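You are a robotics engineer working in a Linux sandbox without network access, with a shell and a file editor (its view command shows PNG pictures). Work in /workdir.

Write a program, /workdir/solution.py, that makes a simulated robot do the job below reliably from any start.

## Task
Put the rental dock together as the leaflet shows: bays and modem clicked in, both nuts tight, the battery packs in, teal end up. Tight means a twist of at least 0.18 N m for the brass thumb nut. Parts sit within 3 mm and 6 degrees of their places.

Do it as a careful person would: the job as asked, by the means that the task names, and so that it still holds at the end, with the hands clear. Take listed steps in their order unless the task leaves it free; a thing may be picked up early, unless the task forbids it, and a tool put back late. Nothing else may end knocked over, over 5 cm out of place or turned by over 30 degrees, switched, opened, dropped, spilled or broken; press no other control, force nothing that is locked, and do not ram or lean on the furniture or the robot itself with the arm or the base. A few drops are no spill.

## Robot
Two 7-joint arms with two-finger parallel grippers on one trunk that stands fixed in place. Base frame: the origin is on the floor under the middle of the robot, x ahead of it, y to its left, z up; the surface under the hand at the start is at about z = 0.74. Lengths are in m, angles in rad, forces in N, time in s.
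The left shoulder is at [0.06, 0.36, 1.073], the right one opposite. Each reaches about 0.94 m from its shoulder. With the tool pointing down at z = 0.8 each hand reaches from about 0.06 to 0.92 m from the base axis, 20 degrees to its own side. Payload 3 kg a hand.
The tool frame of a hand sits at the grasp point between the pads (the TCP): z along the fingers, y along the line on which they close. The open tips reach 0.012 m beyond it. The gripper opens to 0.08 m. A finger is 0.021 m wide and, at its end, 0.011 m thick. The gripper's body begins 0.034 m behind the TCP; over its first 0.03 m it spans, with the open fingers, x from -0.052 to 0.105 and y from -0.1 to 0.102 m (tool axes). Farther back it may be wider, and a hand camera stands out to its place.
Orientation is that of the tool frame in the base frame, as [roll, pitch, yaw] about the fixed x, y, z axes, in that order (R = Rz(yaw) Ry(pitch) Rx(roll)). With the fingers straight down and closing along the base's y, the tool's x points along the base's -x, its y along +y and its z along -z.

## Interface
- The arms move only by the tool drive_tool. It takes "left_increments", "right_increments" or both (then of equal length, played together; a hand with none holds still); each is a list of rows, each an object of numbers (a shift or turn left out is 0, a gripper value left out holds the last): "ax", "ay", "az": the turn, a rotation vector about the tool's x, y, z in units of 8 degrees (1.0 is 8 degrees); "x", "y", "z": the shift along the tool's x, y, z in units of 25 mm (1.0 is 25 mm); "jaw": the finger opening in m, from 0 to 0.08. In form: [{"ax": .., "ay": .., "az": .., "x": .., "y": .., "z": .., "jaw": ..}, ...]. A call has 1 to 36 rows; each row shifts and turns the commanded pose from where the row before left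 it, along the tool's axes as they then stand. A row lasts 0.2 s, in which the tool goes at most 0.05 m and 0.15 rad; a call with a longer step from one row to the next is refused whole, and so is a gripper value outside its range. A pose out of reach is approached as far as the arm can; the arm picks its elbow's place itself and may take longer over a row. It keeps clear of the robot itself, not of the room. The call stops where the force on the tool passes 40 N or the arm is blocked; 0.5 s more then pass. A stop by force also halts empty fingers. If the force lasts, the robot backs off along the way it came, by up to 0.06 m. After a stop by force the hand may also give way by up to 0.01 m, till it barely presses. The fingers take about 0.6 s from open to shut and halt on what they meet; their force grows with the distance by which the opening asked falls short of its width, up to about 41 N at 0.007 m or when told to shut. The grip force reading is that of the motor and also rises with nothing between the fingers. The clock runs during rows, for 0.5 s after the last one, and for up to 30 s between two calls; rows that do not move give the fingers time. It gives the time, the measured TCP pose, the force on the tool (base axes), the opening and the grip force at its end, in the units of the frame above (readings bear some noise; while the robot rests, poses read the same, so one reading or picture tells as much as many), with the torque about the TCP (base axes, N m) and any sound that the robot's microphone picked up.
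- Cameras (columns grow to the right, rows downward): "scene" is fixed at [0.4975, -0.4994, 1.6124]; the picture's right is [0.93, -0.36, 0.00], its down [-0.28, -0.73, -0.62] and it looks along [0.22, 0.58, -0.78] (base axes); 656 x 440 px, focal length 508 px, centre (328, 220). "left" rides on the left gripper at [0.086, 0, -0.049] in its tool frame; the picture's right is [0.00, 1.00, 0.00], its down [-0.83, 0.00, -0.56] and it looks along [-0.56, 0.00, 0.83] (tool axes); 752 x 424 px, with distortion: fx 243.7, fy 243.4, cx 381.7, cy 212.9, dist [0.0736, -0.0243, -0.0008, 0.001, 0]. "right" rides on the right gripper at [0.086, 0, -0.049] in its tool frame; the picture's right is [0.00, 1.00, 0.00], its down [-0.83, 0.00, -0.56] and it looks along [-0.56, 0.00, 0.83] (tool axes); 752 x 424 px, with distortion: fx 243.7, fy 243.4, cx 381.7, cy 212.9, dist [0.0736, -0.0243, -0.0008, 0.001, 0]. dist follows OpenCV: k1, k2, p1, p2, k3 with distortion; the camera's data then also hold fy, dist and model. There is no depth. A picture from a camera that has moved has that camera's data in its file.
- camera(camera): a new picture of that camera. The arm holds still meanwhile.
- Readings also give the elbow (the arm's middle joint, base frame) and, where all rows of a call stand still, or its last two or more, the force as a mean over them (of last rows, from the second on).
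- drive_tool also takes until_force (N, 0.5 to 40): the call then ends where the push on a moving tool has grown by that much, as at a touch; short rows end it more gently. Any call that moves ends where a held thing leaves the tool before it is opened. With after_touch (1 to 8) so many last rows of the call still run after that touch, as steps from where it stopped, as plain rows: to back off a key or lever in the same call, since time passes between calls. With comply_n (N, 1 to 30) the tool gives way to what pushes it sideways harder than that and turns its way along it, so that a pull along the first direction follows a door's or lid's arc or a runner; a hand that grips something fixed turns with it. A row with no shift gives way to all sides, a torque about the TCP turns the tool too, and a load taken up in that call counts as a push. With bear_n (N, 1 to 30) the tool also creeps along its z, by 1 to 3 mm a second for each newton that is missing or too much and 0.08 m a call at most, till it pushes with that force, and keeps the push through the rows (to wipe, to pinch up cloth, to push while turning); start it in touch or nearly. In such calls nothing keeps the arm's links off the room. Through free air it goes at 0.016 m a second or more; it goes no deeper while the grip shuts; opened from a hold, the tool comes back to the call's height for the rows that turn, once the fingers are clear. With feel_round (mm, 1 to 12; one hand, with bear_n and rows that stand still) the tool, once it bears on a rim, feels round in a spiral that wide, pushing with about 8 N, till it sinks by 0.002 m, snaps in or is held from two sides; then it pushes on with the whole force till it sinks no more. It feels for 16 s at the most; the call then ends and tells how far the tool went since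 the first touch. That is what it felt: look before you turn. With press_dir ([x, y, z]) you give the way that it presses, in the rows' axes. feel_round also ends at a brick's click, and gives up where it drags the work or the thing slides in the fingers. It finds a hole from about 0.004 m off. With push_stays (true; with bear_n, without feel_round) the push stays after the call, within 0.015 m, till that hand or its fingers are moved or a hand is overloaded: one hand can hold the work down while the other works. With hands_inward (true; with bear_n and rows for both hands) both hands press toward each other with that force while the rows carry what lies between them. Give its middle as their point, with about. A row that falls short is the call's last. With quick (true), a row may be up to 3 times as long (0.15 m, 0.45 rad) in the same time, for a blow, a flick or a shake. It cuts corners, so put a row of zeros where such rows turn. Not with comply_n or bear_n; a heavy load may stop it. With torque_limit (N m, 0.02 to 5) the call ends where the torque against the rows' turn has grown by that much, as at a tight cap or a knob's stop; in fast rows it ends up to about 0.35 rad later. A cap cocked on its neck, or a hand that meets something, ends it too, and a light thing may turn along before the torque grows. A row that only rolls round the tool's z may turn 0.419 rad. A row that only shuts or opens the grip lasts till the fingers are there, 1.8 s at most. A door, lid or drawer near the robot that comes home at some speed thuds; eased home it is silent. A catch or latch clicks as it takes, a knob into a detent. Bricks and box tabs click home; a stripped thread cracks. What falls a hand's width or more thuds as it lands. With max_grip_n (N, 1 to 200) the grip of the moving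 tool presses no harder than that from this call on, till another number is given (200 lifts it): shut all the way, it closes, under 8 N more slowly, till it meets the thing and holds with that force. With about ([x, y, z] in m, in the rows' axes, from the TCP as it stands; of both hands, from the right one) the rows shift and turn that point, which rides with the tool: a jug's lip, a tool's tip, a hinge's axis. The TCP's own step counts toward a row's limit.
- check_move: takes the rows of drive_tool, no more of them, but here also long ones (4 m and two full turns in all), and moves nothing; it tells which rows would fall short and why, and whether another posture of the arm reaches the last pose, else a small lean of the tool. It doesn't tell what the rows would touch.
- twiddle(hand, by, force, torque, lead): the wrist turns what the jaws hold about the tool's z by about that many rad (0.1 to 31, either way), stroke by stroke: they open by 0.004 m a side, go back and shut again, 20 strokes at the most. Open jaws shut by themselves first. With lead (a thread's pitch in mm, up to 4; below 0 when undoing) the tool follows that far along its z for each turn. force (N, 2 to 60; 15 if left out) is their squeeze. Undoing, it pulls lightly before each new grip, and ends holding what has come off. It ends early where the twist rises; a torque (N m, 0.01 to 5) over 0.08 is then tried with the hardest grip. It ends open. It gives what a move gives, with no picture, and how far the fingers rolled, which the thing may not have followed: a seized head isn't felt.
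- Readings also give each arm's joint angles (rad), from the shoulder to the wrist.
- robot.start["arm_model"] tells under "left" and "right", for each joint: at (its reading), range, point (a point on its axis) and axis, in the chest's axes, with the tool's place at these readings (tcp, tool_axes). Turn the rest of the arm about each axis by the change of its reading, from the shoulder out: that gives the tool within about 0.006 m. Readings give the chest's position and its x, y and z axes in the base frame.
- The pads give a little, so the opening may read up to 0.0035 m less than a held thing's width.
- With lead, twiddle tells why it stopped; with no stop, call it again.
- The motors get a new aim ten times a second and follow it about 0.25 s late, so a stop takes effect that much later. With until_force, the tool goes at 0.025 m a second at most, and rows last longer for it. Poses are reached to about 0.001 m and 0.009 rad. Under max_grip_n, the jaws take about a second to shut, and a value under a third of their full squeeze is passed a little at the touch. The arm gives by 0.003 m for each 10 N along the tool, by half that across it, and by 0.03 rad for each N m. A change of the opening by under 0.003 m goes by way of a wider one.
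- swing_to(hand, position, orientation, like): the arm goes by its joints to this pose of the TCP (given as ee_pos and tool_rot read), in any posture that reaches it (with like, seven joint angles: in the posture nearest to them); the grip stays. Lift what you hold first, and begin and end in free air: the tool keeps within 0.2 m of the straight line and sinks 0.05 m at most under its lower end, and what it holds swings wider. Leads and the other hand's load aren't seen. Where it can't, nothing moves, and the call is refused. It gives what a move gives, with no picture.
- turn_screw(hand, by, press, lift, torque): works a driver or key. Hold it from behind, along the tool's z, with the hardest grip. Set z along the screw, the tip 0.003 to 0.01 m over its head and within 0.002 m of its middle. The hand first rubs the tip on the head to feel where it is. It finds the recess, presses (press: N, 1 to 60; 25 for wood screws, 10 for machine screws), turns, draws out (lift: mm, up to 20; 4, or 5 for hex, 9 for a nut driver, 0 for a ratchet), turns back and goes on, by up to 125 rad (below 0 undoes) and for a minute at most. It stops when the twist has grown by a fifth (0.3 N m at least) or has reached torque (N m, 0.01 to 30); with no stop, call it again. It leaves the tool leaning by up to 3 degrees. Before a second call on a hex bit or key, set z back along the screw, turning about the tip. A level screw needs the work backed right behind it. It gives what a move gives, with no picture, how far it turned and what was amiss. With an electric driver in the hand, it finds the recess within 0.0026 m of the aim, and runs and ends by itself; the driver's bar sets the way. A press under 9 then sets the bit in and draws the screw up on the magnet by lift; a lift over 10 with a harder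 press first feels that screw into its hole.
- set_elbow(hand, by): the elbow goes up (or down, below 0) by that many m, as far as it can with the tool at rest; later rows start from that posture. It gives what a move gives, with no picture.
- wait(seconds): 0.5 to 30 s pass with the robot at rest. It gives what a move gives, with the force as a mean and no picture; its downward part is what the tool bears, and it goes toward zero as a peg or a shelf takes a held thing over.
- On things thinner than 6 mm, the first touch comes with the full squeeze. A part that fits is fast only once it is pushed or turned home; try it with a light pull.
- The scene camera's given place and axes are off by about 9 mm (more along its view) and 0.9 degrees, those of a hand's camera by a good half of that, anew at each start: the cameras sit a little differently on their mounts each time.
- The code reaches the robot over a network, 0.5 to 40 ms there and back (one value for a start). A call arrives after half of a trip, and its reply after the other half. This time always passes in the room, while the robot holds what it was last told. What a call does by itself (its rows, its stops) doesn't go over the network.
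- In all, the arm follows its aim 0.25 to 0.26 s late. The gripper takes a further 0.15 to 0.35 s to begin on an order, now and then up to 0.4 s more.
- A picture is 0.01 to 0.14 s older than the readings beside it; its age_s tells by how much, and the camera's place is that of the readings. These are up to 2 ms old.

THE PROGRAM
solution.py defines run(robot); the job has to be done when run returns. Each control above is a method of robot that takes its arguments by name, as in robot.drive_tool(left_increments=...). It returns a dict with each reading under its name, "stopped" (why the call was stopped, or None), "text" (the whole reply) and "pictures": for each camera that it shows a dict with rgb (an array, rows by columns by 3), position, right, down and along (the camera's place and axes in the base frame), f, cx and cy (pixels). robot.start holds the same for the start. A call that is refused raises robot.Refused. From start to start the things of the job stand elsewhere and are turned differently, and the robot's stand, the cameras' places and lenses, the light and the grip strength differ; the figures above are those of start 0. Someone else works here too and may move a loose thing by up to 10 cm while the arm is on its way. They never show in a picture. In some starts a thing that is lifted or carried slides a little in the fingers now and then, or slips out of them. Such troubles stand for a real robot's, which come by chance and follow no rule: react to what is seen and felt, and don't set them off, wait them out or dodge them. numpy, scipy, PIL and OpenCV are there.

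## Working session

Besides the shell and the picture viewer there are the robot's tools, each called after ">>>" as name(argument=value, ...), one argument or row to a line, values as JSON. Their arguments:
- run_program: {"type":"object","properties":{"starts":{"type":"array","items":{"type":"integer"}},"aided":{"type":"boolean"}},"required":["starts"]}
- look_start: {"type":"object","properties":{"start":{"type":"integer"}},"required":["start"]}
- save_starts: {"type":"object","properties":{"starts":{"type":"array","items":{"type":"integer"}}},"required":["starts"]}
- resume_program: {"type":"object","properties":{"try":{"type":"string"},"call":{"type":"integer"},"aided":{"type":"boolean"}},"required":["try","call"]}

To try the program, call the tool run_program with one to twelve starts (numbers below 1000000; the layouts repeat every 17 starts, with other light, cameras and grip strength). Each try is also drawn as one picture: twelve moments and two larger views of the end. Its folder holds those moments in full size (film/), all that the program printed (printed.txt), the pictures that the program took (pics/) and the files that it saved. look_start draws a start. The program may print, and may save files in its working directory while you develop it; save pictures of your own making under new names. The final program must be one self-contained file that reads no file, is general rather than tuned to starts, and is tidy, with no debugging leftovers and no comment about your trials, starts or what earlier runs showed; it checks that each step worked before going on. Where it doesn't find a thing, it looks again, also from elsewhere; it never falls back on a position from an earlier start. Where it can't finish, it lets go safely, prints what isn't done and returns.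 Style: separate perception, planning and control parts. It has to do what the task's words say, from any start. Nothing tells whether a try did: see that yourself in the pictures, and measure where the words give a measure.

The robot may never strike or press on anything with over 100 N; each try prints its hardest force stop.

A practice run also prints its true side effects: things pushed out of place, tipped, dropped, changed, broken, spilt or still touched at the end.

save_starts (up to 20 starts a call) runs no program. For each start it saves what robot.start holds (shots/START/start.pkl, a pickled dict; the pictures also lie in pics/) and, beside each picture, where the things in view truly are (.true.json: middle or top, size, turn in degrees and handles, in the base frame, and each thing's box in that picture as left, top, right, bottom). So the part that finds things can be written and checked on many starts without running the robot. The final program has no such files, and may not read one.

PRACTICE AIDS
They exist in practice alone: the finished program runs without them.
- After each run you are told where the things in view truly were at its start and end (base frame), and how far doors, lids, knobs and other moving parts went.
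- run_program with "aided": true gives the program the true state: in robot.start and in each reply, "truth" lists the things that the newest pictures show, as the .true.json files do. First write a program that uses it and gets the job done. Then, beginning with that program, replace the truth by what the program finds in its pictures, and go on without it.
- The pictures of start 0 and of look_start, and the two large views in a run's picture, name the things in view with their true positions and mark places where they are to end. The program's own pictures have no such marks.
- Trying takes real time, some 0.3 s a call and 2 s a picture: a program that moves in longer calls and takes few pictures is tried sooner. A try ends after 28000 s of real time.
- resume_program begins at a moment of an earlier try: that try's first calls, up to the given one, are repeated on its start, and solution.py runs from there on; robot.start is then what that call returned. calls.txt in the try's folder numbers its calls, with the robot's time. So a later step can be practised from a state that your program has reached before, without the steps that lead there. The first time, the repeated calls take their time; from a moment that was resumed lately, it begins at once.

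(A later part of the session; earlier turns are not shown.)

```bash
cd /workdir && cat src/30_planning.py
```

```text
# ======================================================================================
# Planning: which hand takes a part how, where it may rest on the way, and the paths.
# ======================================================================================

SHOULDERS = {"left": np.array([0.06, 0.36, 1.073]), "right": np.array([0.06, -0.36, 1.073])}
DOWN = np.diag([-1.0, 1, -1, 1])
PARKING = {side: shift([0.38, np.sign(shoulder[1]) * 0.5, 1.08]) @ DOWN for side, shoulder in SHOULDERS.items()}
YAW_RANGE = 2.86  # to either side of the wrist's middle
CAMERA_PLACE, CAMERA_AXIS = np.array([0.086, 0, -0.049]), np.array([-0.56, 0, 0.828])
HOVER = 0.09
STROKE_STEP = 0.14


def raised(pose, height):
    return shift(Z * height) @ pose


def hanging(tool):
    """The tool's frame, turned about the line on which the fingers close till its z points down."""
    return tool @ turn(Y * np.arctan2(-tool[2, 0], -tool[2, 2]))


def backed_off(tool, distance):
    """A tool pose moved upward without moving along the line on which the fingers close."""
    return shift(hanging(tool)[:3, 2] * -distance) @ tool


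def middle_yaw(side, positions):
    """The hand's yaw at which its last joint is in the middle of its range."""
    away = positions - SHOULDERS[side]
    return np.arctan2(away[..., 1], away[..., 0]) - np.sign(SHOULDERS[side][1]) * np.pi / 4


def hand_yaw(side, poses):
    middle = middle_yaw(side, poses[..., :3, 3])
    yaw = np.arctan2(-poses[..., 1, 0] - poses[..., 0, 1], poses[..., 1, 1] - poses[..., 0, 0])
    return middle + wrap(yaw - middle)


def lean(poses):
    return np.arccos(np.clip(-poses[..., 2, 2], -1, 1))


def reach_left(side, poses):
    """How much farther the arm could stretch at these poses of its tool."""
    axis = poses[..., :3, 2]
    wrist = poses[..., :3, 3] - 0.207 * axis - SHOULDERS[side]
    along = dot(wrist, axis)
    return 0.719 - np.hypot(along, np.linalg.norm(wrist - along[..., None] * axis, axis=-1) - 0.088)


def strain(side, poses):
    """A cost of tool poses that grows with lean and near the arm's limits; infinite beyond them."""
    reach = np.minimum(reach_left(side, poses), reach_left(side, raised(poses, HOVER)))
    yaw = YAW_RANGE - abs(hand_yaw(side, poses) - middle_yaw(side, poses[..., :3, 3]))
    cost = lean(poses) ** 2 + 0.3 * np.maximum(1 - reach / 0.025, 0) ** 2 + 0.3 * np.maximum(1 - yaw / 0.5, 0) ** 2
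    return np.where((reach > 0.003) & (yaw > 0.08), cost, np.inf)


def between(side, start, end, step, turn_step, ramp=1):
    """Poses along a straight move that keeps the wrist in its range, slow at both ends for ramp rows."""
    first, last = (np.r_[pose[:3, 3], unit(np.cross(pose[:3, 2], Z)) * lean(pose), hand_yaw(side, pose)]
                   for pose in (start, end))
    change = last - first
    length = max(np.linalg.norm(change[:3]) / step, (np.linalg.norm(change[3:6]) + abs(change[6])) / turn_step)
    speeds = np.zeros(0)
    while speeds.sum() <= length:
        ranks = np.arange(1, len(speeds) + 2)
        speeds = np.minimum(np.minimum(ranks, ranks[::-1]) / ramp, 1)
    states = first + change * (np.cumsum(speeds) / speeds.sum())[:, None]
    return [shift(state[:3]) @ turn(state[3:6]) @ turn(Z * state[6]) @ DOWN for state in states]


def within(shape, points, margin):
    """Which points lie in the boxes round a shape's solids."""
    inside = ((points > shape.low - margin) & (points < shape.high + margin)).all(-1)
    near = points[inside][:, None]
    inside[inside] = ((near > shape.lows - margin) & (near < shape.highs + margin)).all(2).any(1)
    return inside


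def leading_points(shape, spacing, balls=()):
    """Points on the front and the sides of a piece of the gripper."""
    ball = BALL_RADIUS * unit(surface(Shape(box("hand", ORIGIN, (20, 20), -10, 10)), 2 * MM))
    points = np.vstack([surface(shape, spacing), *(middle + ball for middle in balls)])
    buried = within(shape, points + Z * 0.2 * MM, -0.1 * MM)
    for middle in balls:
        buried |= np.linalg.norm(points - middle, axis=1) < BALL_RADIUS - 0.1 * MM
    return points[~buried]


HAND_POINTS = leading_points(HAND, 10 * MM, HAND_BALLS)
FINGER_POINTS = np.array([point - Y * MM for point in leading_points(finger_shape(2 * MM), 5 * MM) if point[1] > 0])


def finger_points(opening):
    return np.vstack([(FINGER_POINTS + Y * opening / 2) * (1, side, 1) for side in (-1, 1)])


def keep_clear(poses, points, blocked, free):
    """Strikes from free the poses that carry any of the points to where they are blocked; few are tried first."""
    for subset in (points[::37], points):
        chosen = np.flatnonzero(free)
        for chunk in np.array_split(chosen, len(chosen) * len(subset) // 100000 + 1) if len(chosen) else ():
            placed = poses[chunk, :3, :3].astype(np.float32) @ subset.T.astype(np.float32)
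            placed += poses[chunk, :3, 3:]
            free[chunk] = ~blocked(placed.transpose(0, 2, 1)).any(1)


def hand_fits(tools, openings, blocks_fingers, blocks_body=None):
    free = np.ones(len(tools), bool)
    for side in (-1, 1):
        fingers = tools.copy()
        fingers[:, :, 3] += side * tools[:, :, 1] * np.reshape(openings, (-1, 1)) / 2
        keep_clear(fingers, FINGER_POINTS * (1, side, 1), blocks_fingers, free)
    if blocks_body:
        keep_clear(tools, HAND_POINTS, blocks_body, free)
    return free


def has_room(terrain, tools, openings, body=True):
    """At which poses the hand is clear of the terrain, and so on the way straight down to them."""
    return hand_fits(tools, openings, lambda points: terrain.gaps(points, terrain.narrow) < 0.4 * MM,
                     body and (lambda points: terrain.gaps(points, terrain.wide) < 4 * MM))


# Where a part can be held: the axis along which the fingers close, the point between
# their tips, the width there, and a cost that puts the better holds first.
HOLDS = {
    BAY: [(Y, (0, 0, 44), 23.4, 0), (Y, (22, 0, 42), 23.4, 0.6), (Y, (29, 0, 25), 23.4, 0.9), (Y, (0, 0, 6), 23.4, 0.9),
          (X, (0, 0, 44), 70.2, 0.5), (X, (0, 0, 33), 70.2, 0.6), (X, (0, 0, 12), 70.2, 0.9),
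          (Z, (0, 3, 25), 50, 1), (Z, (26, 3, 25), 50, 1.1)],
    MODEM: [(axis, (0, 0, height), width, cost + extra) for axis, width, cost in ((Y, 30, 0), (X, 14, 0.1))
            for height, extra in ((25, 0), (20, 0.3), (15, 0.7))] + [(Z, (0, 0, 15.5), 31, 1)],
    NUT: [(Y, (0, 0, 10.5), 26, 0), (Y, (0, 0, 12.5), 26, 0.25), (Y, (0, 0, 8.5), 26, 0.5), (Z, (0, 0, 8), 16, 1)],
    COVER: [(Y, (48.1, 0, 18), 71, 0), (X, (48.1, 0, 18), 18, 1.2)]
    + [(Y, (x, y, 3.5), 19.3, cost) for x, cost in ((6, 0.3), (-12, 0.7)) for y in (-22.5, 22.5)],
    SIGN: [(Y, (0, 0, 101), 56, 0), (Y, (0, 0, 80), 56, 0.4), (Y, (0, 0, 50), 56, 0.8), (Y, (0, 0, 15), 56, 1),
           (X, (0, 0, 101), 3.3, 0.3), (X, (0, 20, 100), 3.3, 0.7), (X, (0, 20, 55), 3.3, 1), (X, (0, 20, 10), 3.3, 1)],
    PACK: [(X, (0, 0, 110), 61.7, 0), (X, (0, 0, 90), 61.7, 0.4), (X, (0, 0, 60), 61.7, 0.6), (X, (0, 0, 25), 61.7, 1),
           (Y, (0, 0, 110), 14.6, 0.1), (Y, (22, 0, 105), 14.6, 0.7), (Y, (22, 0, 60), 14.6, 0.8),
           (Y, (0, 0, 10), 14.6, 1)],
}
# Where that point lies on the pads, as tool x and z, and a cost; the last ones are for the flat card.
BITES = [(0, 6, 0), (0, 3, 0.05), (0, 9.3, 0.15), (-6.5, 8.5, 0.5), (6.5, 8.5, 0.5),
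         (0, 11.3, 1), (-9.8, 11.3, 1.5), (9.8, 11.3, 1.5)]
SEATING_LEAN = {BAY: 0.42, MODEM: 0.42, NUT: 1.25, COVER: 0.85, SIGN: 0.95, PACK: 0.95}
RESTING_LEAN, MOST_SLOPE = 1.25, 0.65
WIDE_GAP, NARROW_GAP = 4 * MM, 2 * MM  # between each open finger and the part
RELAY_COST = 1.0

# A grasp's pose is that of the tool in the part's frame.
Grasp = namedtuple("Grasp", "pose width cost")
Transfer = namedtuple("Transfer", "side thing grasp opening goal final")


def opening_for(width, gap):
    return np.minimum(width + 2 * gap, WIDEST)


@lru_cache(None)
def grasps_of(part):
    """All grasps round each hold in which the open hand is clear of the part, as arrays."""
    grasps = []
    for (axis, anchor, width, cost), flip, pitch in product(HOLDS[part], (1, -1), np.arange(-31, 32) * 0.1):
        along = turn(axis * pitch)[:3, :3] @ (X if axis is Z else -Z)
        pose = shift(np.array(anchor) * MM)
        pose[:3, :3] = np.column_stack([np.cross(flip * axis, along), flip * axis, along])
        grasps += [Grasp(pose @ shift(np.array([-x, 0, -z]) * MM), width * MM, cost + extra)
                   for x, z, extra in BITES[:None if part is SIGN else 5]]
    poses, widths, costs = map(np.array, zip(*grasps))
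    fit = hand_fits(poses, opening_for(widths, WIDE_GAP), lambda points: within(part, points, 1.5 * MM),
                    lambda points: within(part, points, 3 * MM))
    return Grasp(poses[fit], widths[fit], costs[fit])


def alike(part, pose):
    """The poses that are the same to a part as the one given."""
    count = 11 if part.round else 2 if part.half_turn else 1
    return np.array([pose @ turn(Z * 2 * np.pi * k / count) for k in range(count)])


def resembling(tools, poses):
    """How many of the poses each tool pose is near to."""
    return sum((abs(tools - pose)[..., :3, :] < (0.25, 0.25, 0.25, 0.02)).all((-1, -2)) for pose in poses)


class Station:
    """A place of a part, with the cost of each grasp there: by hand, by pose alike and by grasp.

    Tool poses near the shunned ones cost more, and so does turning the sign's other face to the front."""

    def __init__(self, part, pose, terrain, grasps, shunned, most_lean=RESTING_LEAN):
        self.poses = alike(part, pose)
        tools = self.poses[:, None] @ grasps.pose
        usable = (lean(tools) < most_lean) & (abs(tools[..., 2, 1]) < MOST_SLOPE)
        widths = np.broadcast_to(grasps.width, usable.shape)
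        usable[usable] = has_room(terrain, tools[usable], opening_for(widths[usable], NARROW_GAP))
        tools = tools[usable]
        tight = ~has_room(terrain, tools, opening_for(widths[usable], WIDE_GAP), body=False)
        self.costs = np.full((len(SHOULDERS), *usable.shape), np.inf, np.float32)
        self.costs[:, usable] = [strain(side, tools) + tools[:, 2, 1] ** 2 + 0.25 * tight + 3 * resembling(tools, shunned)
                                 for side in SHOULDERS]
        self.costs[:, 1:] += part is SIGN

    def pose_for(self, hand, grasp):
        return self.poses[self.costs[hand, :, grasp].argmin()]


def resting_places(world, thing, terrain):
    """Poses in which a part can be put down: in a free stand, or on the roomiest spots of the board."""
    part, board = thing.shape, world.board
    places = [board.pose @ place for place in STANDS.get(part, ())]
    places = [place for place in places
              if not any(overlap(Thing(part, place), other) for other in world.loose if other is not thing)]
    bare, level, bulky = Terrain([board]), board.pose[2, 3], part is COVER
    room = cv2.distanceTransform((abs(terrain.exact - level - 7 * MM) < 8 * MM).astype(np.uint8), cv2.DIST_L2, 3) * MM
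    spots = apply(board.pose, np.array(list(product(range(-80, 260, 20), range(-320, 321, 20), [0]))) * MM)
    for stance in STANCES[part]:
        stance = stance @ shift(-part.middle)
        outside = apply(stance, surface(part.hull, 6 * MM))
        quarters = [(outside[:, :2] * signs > 0.1 * outside[:, :2].max(0)).all(1) for signs in product((-1, 1), repeat=2)]
        for yaw in np.arange(1 if part.round and tilt(stance) < 0.1 else 8) * np.pi / 4:
            points = spots[:, None] + apply(turn(Z * yaw), outside)
            ground = bare.under(points, bare.exact)
            top = ground.max(1)
            steady = np.all([(ground[:, quarter].max(1) > top - MM) for quarter in quarters], 0)
            free = terrain.under(points, terrain.wide).max(1) < top + MM
            low = (top > level - MM) & (top < level + MM + RAIL_HEIGHT * bulky)
            merit = np.minimum(terrain.under(points, room).min(1), 0.1) - 0.2 * spots[:, 0]
            merit = np.where(steady & free & low, merit - bulky * np.linalg.norm(spots - thing.middle, axis=1), -np.inf)
            for _ in range(20 if bulky else 5):
                best = merit.argmax()
                if np.isfinite(merit[best]):
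                    height = top[best] - apply(stance, part.corners)[:, 2].min()
                    places.append(shift(np.r_[spots[best, :2], height]) @ turn(Z * yaw) @ stance)
                merit[np.linalg.norm(spots - spots[best], axis=1) < (0.01 if bulky else 0.09)] = -np.inf
    return places


class Planner:
    """Finds the cheapest chains of transfers that bring a thing to a goal, or with none, to a resting place."""

    def __init__(self, world, thing, goal, shunned):
        self.world, self.thing, self.shunned = world, thing, shunned
        self.terrain, self.grasps = world.terrain(thing), grasps_of(thing.shape)
        self.start = self._station(thing.pose)
        self.goals = [] if goal is None else [self._station(goal, SEATING_LEAN[thing.shape])]
        self.relays = []

    def _station(self, pose, *most_lean):
        return Station(self.thing.shape, pose, self.terrain, self.grasps, self.shunned, *most_lean)

    def allow_relays(self):
        if np.isfinite(self.start.costs).any():
            self.relays = [self._station(pose) for pose in resting_places(self.world, self.thing, self.terrain)]

    def options(self, hand_costs):
        """The first transfers of chains, as (cost of the chain, planner, station, hand, grasp)."""
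        stations = self.goals + self.relays
        if not stations:
            return []
        costs = np.array([station.costs.min(1) for station in stations])
        onward = np.array([0.0] * len(self.goals) + [np.inf if self.goals else 0] * len(self.relays))
        for _ in range(3 * len(self.goals)):
            arrival = (costs + onward[:, None, None]).min(0) + self.grasps.cost
            onward[1:] = (costs[1:] + arrival).min((1, 2)) + RELAY_COST
        onward += [0.3 * np.linalg.norm((station.poses[0] - self.thing.pose)[:3, 3]) for station in stations]
        totals = costs + onward[:, None, None] + (self.start.costs.min(1) + self.grasps.cost + hand_costs[:, None])
        best = np.argsort(totals, axis=None)[:min(np.isfinite(totals).sum(), 3000)]
        return [(totals[index], self, stations[index[0]], *index[1:])
                for index in zip(*np.unravel_index(best, totals.shape))]

    def transfer(self, station, hand, index):
        start, pose, width = self.start.pose_for(hand, index), self.grasps.pose[index], self.grasps.width[index]
        spin, tool = inverse(self.thing.pose) @ start, start @ pose
        wide = has_room(self.terrain, tool[None], opening_for(width, WIDE_GAP), body=False)[0]
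        return Transfer(list(SHOULDERS)[hand], self.thing, Grasp(spin @ pose, width, self.grasps.cost[index]),
                        opening_for(width, WIDE_GAP if wide else NARROW_GAP),
                        station.pose_for(hand, index) @ inverse(spin), station in self.goals)


def plans(world, things, goal, hand_costs, shunned):
    """Transfers that bring one of the things toward a goal, best first; relays are weighed only where they may pay."""
    planners = [Planner(world, thing, goal, shunned) for thing in things]
    for most in (RELAY_COST + 0.6, np.inf):
        options = [option for planner in planners for option in planner.options(hand_costs) if option[0] < most]
        for _, planner, *choice in sorted(options, key=lambda option: option[0]):
            yield planner.transfer(*choice)
        for planner in planners if np.isfinite(most) else ():
            planner.allow_relays()


def set_downs(world, side, thing, grasp, shunned):
    """Where a thing that is held in a grasp can be put down, best first."""
    terrain, hand = world.terrain(thing), list(SHOULDERS).index(side)
    only = Grasp(*(np.array([field]) for field in grasp))
    stations = [Station(thing.shape, pose, terrain, only, shunned) for pose in resting_places(world, thing, terrain)]
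    stations = [station for station in stations if np.isfinite(station.costs[hand].min())]
    return [station.pose_for(hand, 0) for station in sorted(stations, key=lambda station: station.costs[hand].min())]


def route(world, side, start, end, load=None, hold=None):
    """The corners of the lowest safe way between two tool poses: up, across and down; none if there is no way.

    While a part is missing, the way keeps above all places where it might be."""
    if not world.board:
        return [end]
    terrain, floor = world.terrain(load), BOARD_LEVEL + (0.16 if world.missing() else 0.065)
    points = np.vstack([HAND_POINTS[::2], finger_points(WIDEST)[::5], finger_points(0)[::5],
                        *([apply(hold, load.shape.corners)] if load else [])])
    for height in np.arange(min(start[2, 3], end[2, 3]), 1.2, 0.01):
        first, last = (raised(pose, max(height - pose[2, 3], 0)) for pose in (start, end))
        swept = (apply(pose, points) for pose in [first, *between(side, first, last, 0.012, 0.08)])
        if all(cloud[:, 2].min() > floor and terrain.gaps(cloud, terrain.wide).min() > 0.012 for cloud in swept):
            return [first, last, end]
    return []


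def viewpoint(side, target, yaw, slant, distance):
    """A tool pose, high above all parts, whose camera looks at a target from as near as the arm reaches."""
    rotation = turn(Z * yaw) @ turn(Y * (0.595 - slant)) @ DOWN
    pose = shift(target - apply(rotation, CAMERA_PLACE + CAMERA_AXIS * distance)) @ rotation
    pose = raised(pose, max(BOARD_LEVEL + 0.17 - apply(pose, HAND_POINTS)[:, 2].min(), 0.94 - pose[2, 3], 0))
    homeward = unit((SHOULDERS[side] - pose[:3, 3]) * (1, 1, 0))
    while reach_left(side, pose) < 0.02:
        pose = shift(homeward * 0.01) @ pose
    return pose


def strokes(terrain, seat, opening):
    """The ways to turn a nut on its seat, best first: each a hand and its poses through one clockwise stroke."""
    options, head = [], seat[:3, 3] + Z * 10.5 * MM
    for side, pitch in product(SHOULDERS, (0, -0.3, 0.3)):
        grip = turn(Y * pitch) @ DOWN @ shift(Z * -6 * MM)
        yaws = middle_yaw(side, head) + np.arange(YAW_RANGE - 0.3, 0.3 - YAW_RANGE, -STROKE_STEP)
        poses = np.array([shift(head) @ turn(Z * yaw) @ grip for yaw in yaws])
        free = (reach_left(side, poses) > 0.015) & has_room(terrain, poses, opening)
        for ok, run in groupby(zip(poses, free), key=lambda pair: pair[1]):
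            run = np.array([pose for pose, _ in run])
            spare = max(len(run) - 17, 0) // 2
            run = run[spare:len(run) - spare]
            if ok and len(run) > 3:
                merit = len(run) * STROKE_STEP - 1.5 * abs(pitch) + min(reach_left(side, run).min(), 0.1)
                options.append((merit, side, run))
    return [option[1:] for option in sorted(options, key=lambda option: -option[0])]
```

```bash
cd /workdir && cat src/40_control.py
```

```text
# ======================================================================================
# Control: the arms.
# ======================================================================================

NUT_OPENING, NUT_TWIST = 0.034, 0.35


class Trouble(Exception):
    """Something did not go as planned; place, if known, is where to look for what has changed."""

    def __init__(self, message, place=None):
        super().__init__(message)
        self.place = place


def rows_through(start, poses):
    """The rows of drive_tool that lead the tool from a pose through the others."""
    rows = []
    for before, after in zip([start, *poses], poses):
        step = np.r_[(inverse(before) @ after)[:3, 3] / 0.025, rotation_between(before, after) / np.radians(8)]
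        rows.append(dict(zip(("x", "y", "z", "ax", "ay", "az"), map(float, step))))
    return rows


class Link:
    """The robot with its newest readings, and the number of clicks that it has heard."""

    def __init__(self, robot):
        self.robot, self.readings, self.clicks = robot, robot.start, 0

    def call(self, control, **arguments):
        try:
            self.readings = getattr(self.robot, control)(**arguments)
        except self.robot.Refused as refusal:
            raise Trouble(f"the robot refused {control}: {refusal}") from refusal
        self.clicks += any("snap" in line for line in self.readings["text"].splitlines() if "heard" in line)
        return self.readings


class Arm:
    """One arm. While it carries a thing, hold is the thing's pose in the tool frame."""

    MOST_ROWS = 36

    def __init__(self, link, side):
        self.link, self.side, self.camera = link, side, Camera()
        self.load = self.hold = self.width = None

    def reading(self, name):
        return np.array(self.link.readings[f"{self.side}_{name}"])

    @property
    def pose(self):
        pose = shift(self.reading("ee_pos"))
        pose[:3, :3] = Rotation.from_euler("xyz", self.reading("tool_rot")).as_matrix()
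        return pose

    @property
    def opening(self):
        return float(self.reading("width"))

    @property
    def holds_something(self):
        return self.load is not None and self.opening > self.width / 3

    def drive(self, rows, **options):
        """Plays rows; returns why they were stopped, if they were."""
        for first in range(0, len(rows), self.MOST_ROWS):
            reply = self.link.call("drive_tool", **{f"{self.side}_increments": rows[first:first + self.MOST_ROWS]},
                                   **options)
            self._mind_load()
            if reply["stopped"]:
                return reply["stopped"]
        return None

    def _mind_load(self):
        if self.load:
            self.load.pose = self.pose @ self.hold
            if not self.holds_something:
                raise Trouble(f"the {self.load.shape.name} slipped out of the fingers", self.load.middle)

    def _path(self, corners, step, turn_step, ramp):
        return [pose for start, end in zip([self.pose, *corners], corners) if not np.allclose(start, end)
                for pose in between(self.side, start, end, step, turn_step, ramp)]

    def can_follow(self, *legs):
        """Whether all these lists of corners are ways, and in reach one after the other."""
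        if not all(len(leg) for leg in legs):
            return False
        rows = rows_through(self.pose, self._path([corner for leg in legs for corner in leg], 0.3, 1.0, 1)) or [{}]
        try:
            reply = self.link.robot.check_move(**{f"{self.side}_increments": rows})
        except self.link.robot.Refused:
            return False
        return "every row is in reach" in reply["text"]

    def glide(self, *corners, step=0.04):
        """Moves through free air in straight lines."""
        stopped = self.drive(rows_through(self.pose, self._path(corners, step, 0.14, 3)))
        if stopped or np.linalg.norm((self.pose - corners[-1])[:3, 3]) > 0.012:
            raise Trouble(f"the {self.side} arm did not get where it was sent ({stopped})")

    def align(self, pose, point=(0, 0, 0), tolerance=0.25 * MM):
        """Comes to a pose in free air so that a point of the tool frame is exactly in its place."""
        for _ in range(4):
            miss = apply(pose, point) - apply(self.pose, point)
            angle = np.linalg.norm(rotation_between(self.pose, pose))
            if np.linalg.norm(miss[:2]) < tolerance and abs(miss[2]) < MM and angle < 0.012:
                return
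            if self.feel(pose, 6, 5 * MM, 0.1):
                raise Trouble(f"the {self.side} hand touched something where it should be free", self.pose[:3, 3])

    def feel(self, pose, force, step=MM, turn_step=0.02):
        """Moves to a pose unless the push grows by force on the way; returns whether it did."""
        return bool(self.drive(rows_through(self.pose, self._path([pose], step, turn_step, 1)), until_force=force))

    def feel_round(self, force):
        """Searches in a small spiral for the opening under the held part, and presses it in."""
        self.drive([{}] * 2, bear_n=force, feel_round=4, press_dir=(-self.pose[2, :3]).tolist())

    def wedge(self):
        """Turns the held card in its slot till it touches both walls, so that it cannot lean."""
        axis = shift(self.load.middle)
        poses = [axis @ turn(Z * angle) @ inverse(axis) @ self.pose for angle in np.linspace(0.003, 0.07, 22)]
        self.drive(rows_through(self.pose, poses), torque_limit=0.12)

    def grip(self, opening):
        self.drive([{"jaw": float(opening)}])

    def take(self, thing, grasp):
        """Shuts the fingers on a thing that lies between them."""
        self.grip(0)
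        self.link.call("wait", seconds=0.5)
        if not max(grasp.width - 4.5 * MM, 0.3 * MM) < self.opening < grasp.width + 1.5 * MM:
            raise Trouble(f"the fingers did not close well on the {thing.shape.name}", thing.middle)
        meant = thing.pose @ grasp.pose
        miss = np.r_[(inverse(self.pose) @ meant)[:3, 3], rotation_between(self.pose, meant)] * (1, 0, 1, 0, 1, 0)
        self.load, self.hold, self.width = thing, nudge(miss) @ inverse(grasp.pose), grasp.width

    def release(self):
        """Lets go in two stages, so as not to jolt the thing, and draws the hand back."""
        self.load = None
        for gap in (0.4 * MM, 2.2 * MM):
            self.grip(opening_for(self.width, gap))
        self.glide(backed_off(self.pose, 0.04), step=0.015)

    @property
    def twist(self):
        """The torque with which something resists a clockwise turn about the vertical."""
        return self.reading("ft_torque")[2]

    def screw(self, stroke, height):
        """Turns the nut between the open fingers down its thread, stroke by stroke; returns the twist reached."""
        back, seated = [], False
        for _ in range(int(1.6 * THREAD_LENGTH / THREAD_LEAD / STROKE_STEP / (len(stroke) - 1)) + 2):
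            self.drive(back + [{"jaw": 0.0}])
            poses = [raised(pose, max(height - THREAD_LEAD * STROKE_STEP * k, 0)) for k, pose in enumerate(stroke)]
            if not seated:
                seated = bool(self.drive(rows_through(self.pose, poses[1:]), torque_limit=0.1))
            while seated and self.twist < NUT_TWIST and hand_yaw(self.side, self.pose) > hand_yaw(self.side, poses[-1]):
                axis = shift(apply(poses[0], Z * 6 * MM))
                self.drive(rows_through(self.pose, [axis @ turn(Z * -0.05) @ inverse(axis) @ self.pose]))
            if self.twist >= NUT_TWIST:
                break
            turned = hand_yaw(self.side, poses[0]) - hand_yaw(self.side, self.pose)
            height, seated = max(height - THREAD_LEAD * turned, 0), False
            passed = [raised(pose, height) for pose in stroke[:int(abs(turned) / STROKE_STEP) + 1]]
            back = [{"jaw": NUT_OPENING}] + rows_through(self.pose, passed[::-1])
        return self.twist

    def view(self, picture):
        return View(picture, self.camera, [Thing(finger_shape(self.opening, 1.5), self.pose)])

    def look(self):
        """A picture, taken once the arm has come to rest."""
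        for _ in range(4):
            before = self.pose
            self.link.call("wait", seconds=0.5)
            if abs(self.pose - before)[:3, 3].max() < 0.35 * MM and abs(self.pose - before).max() < 0.003:
                break
        self._mind_load()
        return self.view(self.link.robot.camera(camera=self.side)["pictures"][self.side])
```

```bash
cd /workdir && cat src/50_job.py
```

```text
# ======================================================================================
# The job.
# ======================================================================================

# Views as (target's place and height in millimetres from the case, the hand's yaw, the camera's slant).
# Yaws are those of the left hand; the right hand mirrors them.
RING = [((23, 19, 30), 0.7, 0.3), ((30, 0, 30), 0, 0.75), ((19, -23, 30), -0.9, 0.2),
        ((0, -30, 30), -1.6, 0.65), ((-26, -15, 30), -2.6, 0.45)]
ZONES = {
    "left": [((80, 300, 10), -1.3, 0.5), ((-60, 120, 10), -0.5, 0.15), ((190, 220, 10), 0, 0.6),
             ((30, 280, 10), 0.6, 0.45)],
    "right": [((200, 0, 10), -1.3, 0.5), ((-70, -60, 10), -0.3, 0.15), ((70, -250, 50), 0.5, 0.5)],
}
CLOSE_UPS = [(0.5, 0.25), (-0.7, 0.5), (-2.0, 0.35)]
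ATTEMPTS = 12
TOLERANCE = 2.4 * MM


class Job:
    def __init__(self, robot):
        self.link, self.world = Link(robot), World()
        self.arms = {side: Arm(self.link, side) for side in SHOULDERS}
        self.done, self.clicked = [], []
        self.shunned = []  # tool poses that have failed in the present step
        self.hunts = 0

    # ---- Getting about -----------------------------------------------------------------

    def is_parked(self, side):
        return abs(self.arms[side].pose - PARKING[side]).max() < 0.03

    def park(self, side):
        if not self.is_parked(side):
            self.travel(self.arms[side], PARKING[side])

    def use(self, side):
        """That arm, with the other one out of its way."""
        self.park("left" if side == "right" else "right")
        return self.arms[side]

    def way(self, arm, pose):
        return route(self.world, arm.side, arm.pose, pose, arm.load, arm.hold)

    def travel(self, arm, pose):
        corners = self.way(arm, pose)
        if not corners:
            raise Trouble(f"there is no free way for the {arm.side} arm")
        arm.glide(*corners)

    # ---- Looking -----------------------------------------------------------------------

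    def look_from(self, side, sights):
        """Pictures of (target, yaw, slant) sights by one hand, leaving out those that it cannot reach."""
        arm, views = self.use(side), []
        arm.grip(WIDEST)
        for target, yaw, slant in sights:
            yaw *= np.sign(SHOULDERS[side][1])
            corners = self.way(arm, viewpoint(side, np.array(target), yaw, slant, 0.23))
            if arm.can_follow(corners):
                arm.glide(*corners)
                views.append(arm.look())
        return views

    def on_board(self, sights):
        return [(apply(self.world.board.pose, np.array(place) * MM), yaw, slant) for place, yaw, slant in sights]

    def find_case(self, attempt):
        world = self.world
        views = [] if attempt else [arm.view(self.link.robot.start["pictures"][side])
                                    for side, arm in self.arms.items()]
        for side, y in (("left", 0.12 - 0.06 * attempt), ("right", -0.12)):
            views += self.look_from(side, [((0.68, y, 0.86), -0.5 * attempt, 0.35)])
            if world.spot_case(views):
                return views
        raise Trouble("the case is nowhere to be seen")

    def survey(self):
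        """Finds the case, calibrates the hand cameras on it and finds all parts."""
        for attempt in range(3):
            wide, ring = self.find_case(attempt), []
            for side in SHOULDERS:
                ring += self.look_from(side, self.on_board(RING))
                wide += self.look_from(side, self.on_board(ZONES[side]))
            if self.world.calibrate(ring, wide):
                self.world.expect_in_stands()
                self.world.take_stock(wide + ring[1::2])
                return
        raise Trouble("the pictures of the case do not fit together")

    def hunt(self, place=None):
        """Looks closely at a place, and then all over the board, until nothing is missing; each time from elsewhere."""
        world, views, veer = self.world, [], 0.5 * np.sin(2.4 * self.hunts)
        self.hunts += 1
        rounds = [(side, self.on_board(ZONES[side] + RING[::2])) for side in SHOULDERS]
        if place is not None:
            side = min(SHOULDERS, key=lambda side: np.linalg.norm(place - SHOULDERS[side]))
            rounds.insert(0, (side, [(np.r_[place[:2], BOARD_LEVEL], *angles) for angles in CLOSE_UPS]))
        for side, sights in rounds:
            views += self.look_from(side, [(target, yaw + veer, slant) for target, yaw, slant in sights])
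            if views:
                world.follow(world.case, views)
                world.take_stock(views)
            if not world.missing():
                return

    def check_load(self, arm, views):
        """Sees how the part sits in the fingers; its weight may pivot it the more, the farther out it hangs."""
        frame = hanging(arm.pose)
        lever = abs(apply(inverse(frame), arm.load.middle)[0])
        seen = self.world.follow(arm.load, views, (SLIDING + np.r_[0, 0, 0, 0, lever, 0], PIVOTING), frame)
        arm.hold = inverse(arm.pose) @ arm.load.pose
        return seen

    def check_dock(self, views):
        if not self.world.follow(self.world.case, views):
            raise Trouble("the dock is not where it was", self.world.case.middle)

    # ---- Handling ----------------------------------------------------------------------

    def first_feasible(self, transfers):
        """The first of the transfers that its arm can carry out, if any."""
        refused = {side: [] for side in SHOULDERS}
        for transfer in transfers:
            side, thing, grasp = transfer[:3]
            pick, place = ends = np.array([thing.pose, transfer.goal]) @ grasp.pose
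            if np.any(resembling(ends, refused[side])):
                continue
            arm = self.use(side)
            fetch = self.way(arm, backed_off(pick, HOVER)), [pick]
            if arm.can_follow(*fetch, route(self.world, side, pick, place, thing, inverse(grasp.pose))):
                return transfer
            refused[side].append(place if arm.can_follow(*fetch) else pick)
            self.shunned.append(refused[side][-1])
        return None

    def choose(self, step):
        """The best transfer toward a step; what lies on the dock goes first, and a neighbour in the way is moved."""
        world = self.world
        hand_costs = np.array([0.1 * self.is_parked(side) for side in SHOULDERS])
        things = [thing for thing in world.loose if thing.shape is step.part]
        strays = [thing for thing in world.loose if world.on_dock(thing)]
        neighbours = [other for other in world.loose if other.shape not in STANDS and other.shape is not step.part
                      and any(np.linalg.norm(other.middle - thing.middle) < 0.13 for thing in things)]
        for movers, goal in (([thing for thing in strays if thing not in things], None),
                             ([thing for thing in strays if thing in things], world.goal(step)),
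                             ([thing for thing in things if thing not in strays], world.goal(step)),
                             (neighbours, None)):
            transfer = self.first_feasible(plans(world, movers, goal, hand_costs, self.shunned))
            if transfer:
                return transfer
        raise Trouble(f"no hand can get at a {step.part.name}", things[0].middle if things else None)

    def approach(self, arm, thing, tool):
        """Brings the hand to just above a pose in a thing's frame, looking twice whether all is as planned."""
        world, planned, views = self.world, thing.pose @ tool, []
        self.travel(arm, backed_off(planned, HOVER))
        for height in (0.03, 0.027):
            views.append(arm.look())
            near = [other for other in world.loose if np.linalg.norm(other.middle - thing.middle) < 0.15]
            if not world.follow(thing, views):
                world.loose.remove(thing)
            if thing not in world.loose or len(views) == 1 and world.drop_absent(views, near):
                raise Trouble(f"something has changed round the {thing.shape.name}", planned[:3, 3])
            if abs(thing.pose @ tool - planned)[:3, 3].max() > 6 * MM:
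                raise Trouble(f"the {thing.shape.name} has moved", planned[:3, 3])
            arm.align(backed_off(thing.pose @ tool, height), tolerance=0.6 * MM)

    def pick(self, arm, transfer):
        """Takes a thing and lifts it. Fingers that are to end just above the ground feel for it."""
        thing, grasp = transfer.thing, transfer.grasp
        arm.grip(transfer.opening)
        self.approach(arm, thing, grasp.pose)
        pose = thing.pose @ grasp.pose
        try:
            skims = apply(pose, finger_points(transfer.opening))[:, 2].min() < thing.bottom + 1.5 * MM
            touched = arm.feel(backed_off(pose, 4 * MM * skims), 4, 2.5 * MM)
            if touched or skims and arm.feel(backed_off(pose, -2 * MM), 2.5, 0.5 * MM):
                if np.linalg.norm((arm.pose - pose)[:3, 3]) > 2.5 * MM:
                    raise Trouble(f"the hand touched something on its way to the {thing.shape.name}", thing.middle)
                arm.glide(backed_off(arm.pose, 0.5 * MM))
            arm.take(thing, grasp)
        except Trouble:
            self.shunned.append(pose)
            raise
        if arm.feel(raised(pose, 0.04), 7, 5 * MM) or not self.check_load(arm, [arm.look()]):
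            self.shunned.append(pose)
            arm.feel(pose, 10, 2 * MM)
            arm.release()
            raise Trouble(f"the {thing.shape.name} does not come up with the hand as it should", thing.middle)

    def lower(self, arm, base, goal, entry, inside, push=0):
        """Lowers the held part to a goal on the board or the case, and presses it home if it is to click.

        It meets the first rim at the height entry and is past all rims below the height inside."""
        place, clicks = inverse(base.pose) @ goal, self.link.clicks

        def above(height):
            return raised(base.pose @ place, height) @ inverse(arm.hold)

        def height():
            return arm.pose[2, 3] - above(0)[2, 3]

        def check():
            views = [arm.look()]
            self.check_load(arm, views)
            if base is self.world.case:
                self.check_dock(views)

        self.travel(arm, above(entry + 0.025))
        for _ in range(3):
            check()
            arm.align(above(entry + 9 * MM), arm.hold[:3, 3], 0.6 * MM)
            check()
            arm.align(above(entry + 4 * MM), arm.hold[:3, 3])
            arm.feel(above(-3 * MM), 4)
            for _ in range(2):
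                if height() > inside:
                    arm.feel_round(max(push, 8))
            if push and height() < inside:
                arm.feel(raised(arm.pose, -0.015), push)
            if self.link.clicks > clicks if push else height() < inside:
                return
            arm.glide(raised(arm.pose, entry + 0.02 - height()), step=0.01)
        self.shunned.append(above(0))
        raise Trouble(f"the {arm.load.shape.name} does not go into its place", goal[:3, 3])

    def set_down(self, arm, goal):
        """Puts the held part on the board or into a stand."""
        thing, bare = arm.load, Terrain([self.world.board])
        rim = -bare.gaps(apply(goal, thing.shape.skin), bare.wide).min()
        self.lower(arm, self.world.board, goal, max(rim, 0), 12 * MM)
        arm.release()
        thing.pose = goal

    def insert(self, arm, step, goal):
        """Puts the held part into its place in the dock and looks how it sits."""
        thing = arm.load
        self.lower(arm, self.world.case, goal, step.entry, step.inside, step.push)
        if step.push:
            self.clicked.append(step.name)
        if step.part is SIGN:
            arm.wedge()
        arm.release()
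        thing.pose = raised(thing.pose, (goal - thing.pose)[2, 3] * (step.part is not NUT))
        self.inspect(arm, thing)

    def inspect(self, arm, thing):
        """Fits a part in the dock to a new picture."""
        views = [arm.look()]
        self.check_dock(views)
        if not self.world.follow(thing, views, [SEATED * (1, 1, 4 if thing.shape is NUT else 1, 1, 1, 1)], thing.pose):
            raise Trouble(f"the {thing.shape.name} is not seen in its place", thing.middle)

    def tighten(self, step):
        """Runs a nut that sits on its stud down and twists it tight."""
        world, nut = self.world, self.world.built[step.name]
        height = np.clip(nut.pose[2, 3] - world.goal(step)[2, 3], 0, THREAD_LENGTH)
        for side, stroke in strokes(world.terrain(nut), world.goal(step), NUT_OPENING):
            arm = self.use(side)
            corners = self.way(arm, raised(stroke[0], height + 0.025))
            if arm.can_follow(corners, stroke[::4], stroke[-1:]):
                break
        else:
            raise Trouble(f"no hand can turn {step.name}")
        arm.grip(NUT_OPENING)
        arm.glide(*corners)
        seat = world.goal(step)
        self.check_dock([arm.look()])
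        stroke = shift((world.goal(step) - seat)[:3, 3]) @ stroke
        arm.align(raised(stroke[0], height + 0.022))
        if arm.feel(raised(stroke[0], height), 5, 2.5 * MM):
            raise Trouble(f"the hand touched something on its way to {step.name}", nut.middle)
        twist = arm.screw(stroke, height)
        arm.grip(NUT_OPENING)
        arm.glide(raised(arm.pose, 0.04), step=0.015)
        nut.pose = world.goal(step)
        self.inspect(arm, nut)
        if twist < NUT_TWIST or nut.pose[2, 3] > world.goal(step)[2, 3] + 2 * MM:
            raise Trouble(f"{step.name} is not tight", nut.middle)

    # ---- The steps ---------------------------------------------------------------------

    def is_placed(self, step):
        """Whether a step's part sits in its place; one that has clicked in is taken as it is."""
        if step.push and step.name not in self.clicked:
            return False
        return self.world.adopt(step, TOLERANCE * (3 if step.push else 1.5 if step.part is NUT else 1))

    def advance(self, step):
        """Works toward a step by one transfer; tells whether the step is done."""
        if not self.is_placed(step):
            if step.name in self.clicked:
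                raise Trouble(f"the {step.name} has clicked but is not seen in its place", self.world.goal(step)[:3, 3])
            transfer = self.choose(step)
            arm = self.arms[transfer.side]
            self.pick(arm, transfer)
            if transfer.final:
                self.insert(arm, step, transfer.goal)
            else:
                self.set_down(arm, transfer.goal)
            return False
        if step.part is NUT:
            self.tighten(step)
        return True

    def free_hands(self):
        """Puts down what a hand still holds and takes both hands up."""
        for arm in self.arms.values():
            if arm.holds_something:
                grasp = Grasp(inverse(arm.hold), arm.width, 0)
                for goal in set_downs(self.world, arm.side, arm.load, grasp, self.shunned):
                    if arm.can_follow(self.way(arm, goal @ grasp.pose)):
                        self.set_down(arm, goal)
                        break
                else:
                    arm.feel(raised(arm.pose, -0.2), 3, 3 * MM)
                    arm.release()
            if arm.load:
                self.world.loose.remove(arm.load)
                arm.load = None
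            if arm.pose[2, 3] < 0.93:
                arm.grip(opening_for(arm.opening, 2.2 * MM))
                clear = backed_off(arm.pose, 0.03)
                arm.glide(clear, raised(clear, max(0.94 - clear[2, 3], 0)), step=0.015)

    def carry_out(self, step):
        """Works at a step until it is done, looking round anew after each trouble."""
        trouble, self.shunned = None, []
        for _ in range(ATTEMPTS):
            try:
                if trouble or self.world.missing():
                    self.free_hands()
                    self.hunt(trouble and trouble.place)
                    trouble = None
                if self.advance(step):
                    return
            except Trouble as caught:
                print(f"{step.name}: {caught}")
                trouble = caught
                self.world.doubt(step)
        raise Trouble(f"the {step.name} could not be fitted")

    def review(self):
        """Looks at the finished dock from all round and puts right what sits in it loosely and has shifted."""
        world = self.world
        views = self.look_from("right", self.on_board(RING[::2]))
        self.check_dock(views)
        steps = [step for step in STEPS if step.host]
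        for step in steps:
            world.doubt(step)
            if not world.follow(world.loose[-1], views, [SEATED], world.loose[-1].pose):
                world.loose.pop()
            if not self.is_placed(step):
                self.done.remove(step.name)

    def work(self):
        self.survey()
        for first_pass in (True, False):
            for step in STEPS:
                if step.name not in self.done:
                    self.carry_out(step)
                    self.done.append(step.name)
            if first_pass:
                self.review()

    def leave(self):
        self.free_hands()
        for side in SHOULDERS:
            self.park(side)


def run(robot):
    job = Job(robot)
    for stage in (job.work, job.leave):
        try:
            stage()
        except Trouble as trouble:
            print(f"Stopped: {trouble}")
    undone = [step.name for step in STEPS if step.name not in job.done]
    print("Not done: " + ", ".join(undone) if undone else "The dock is put together.")
```

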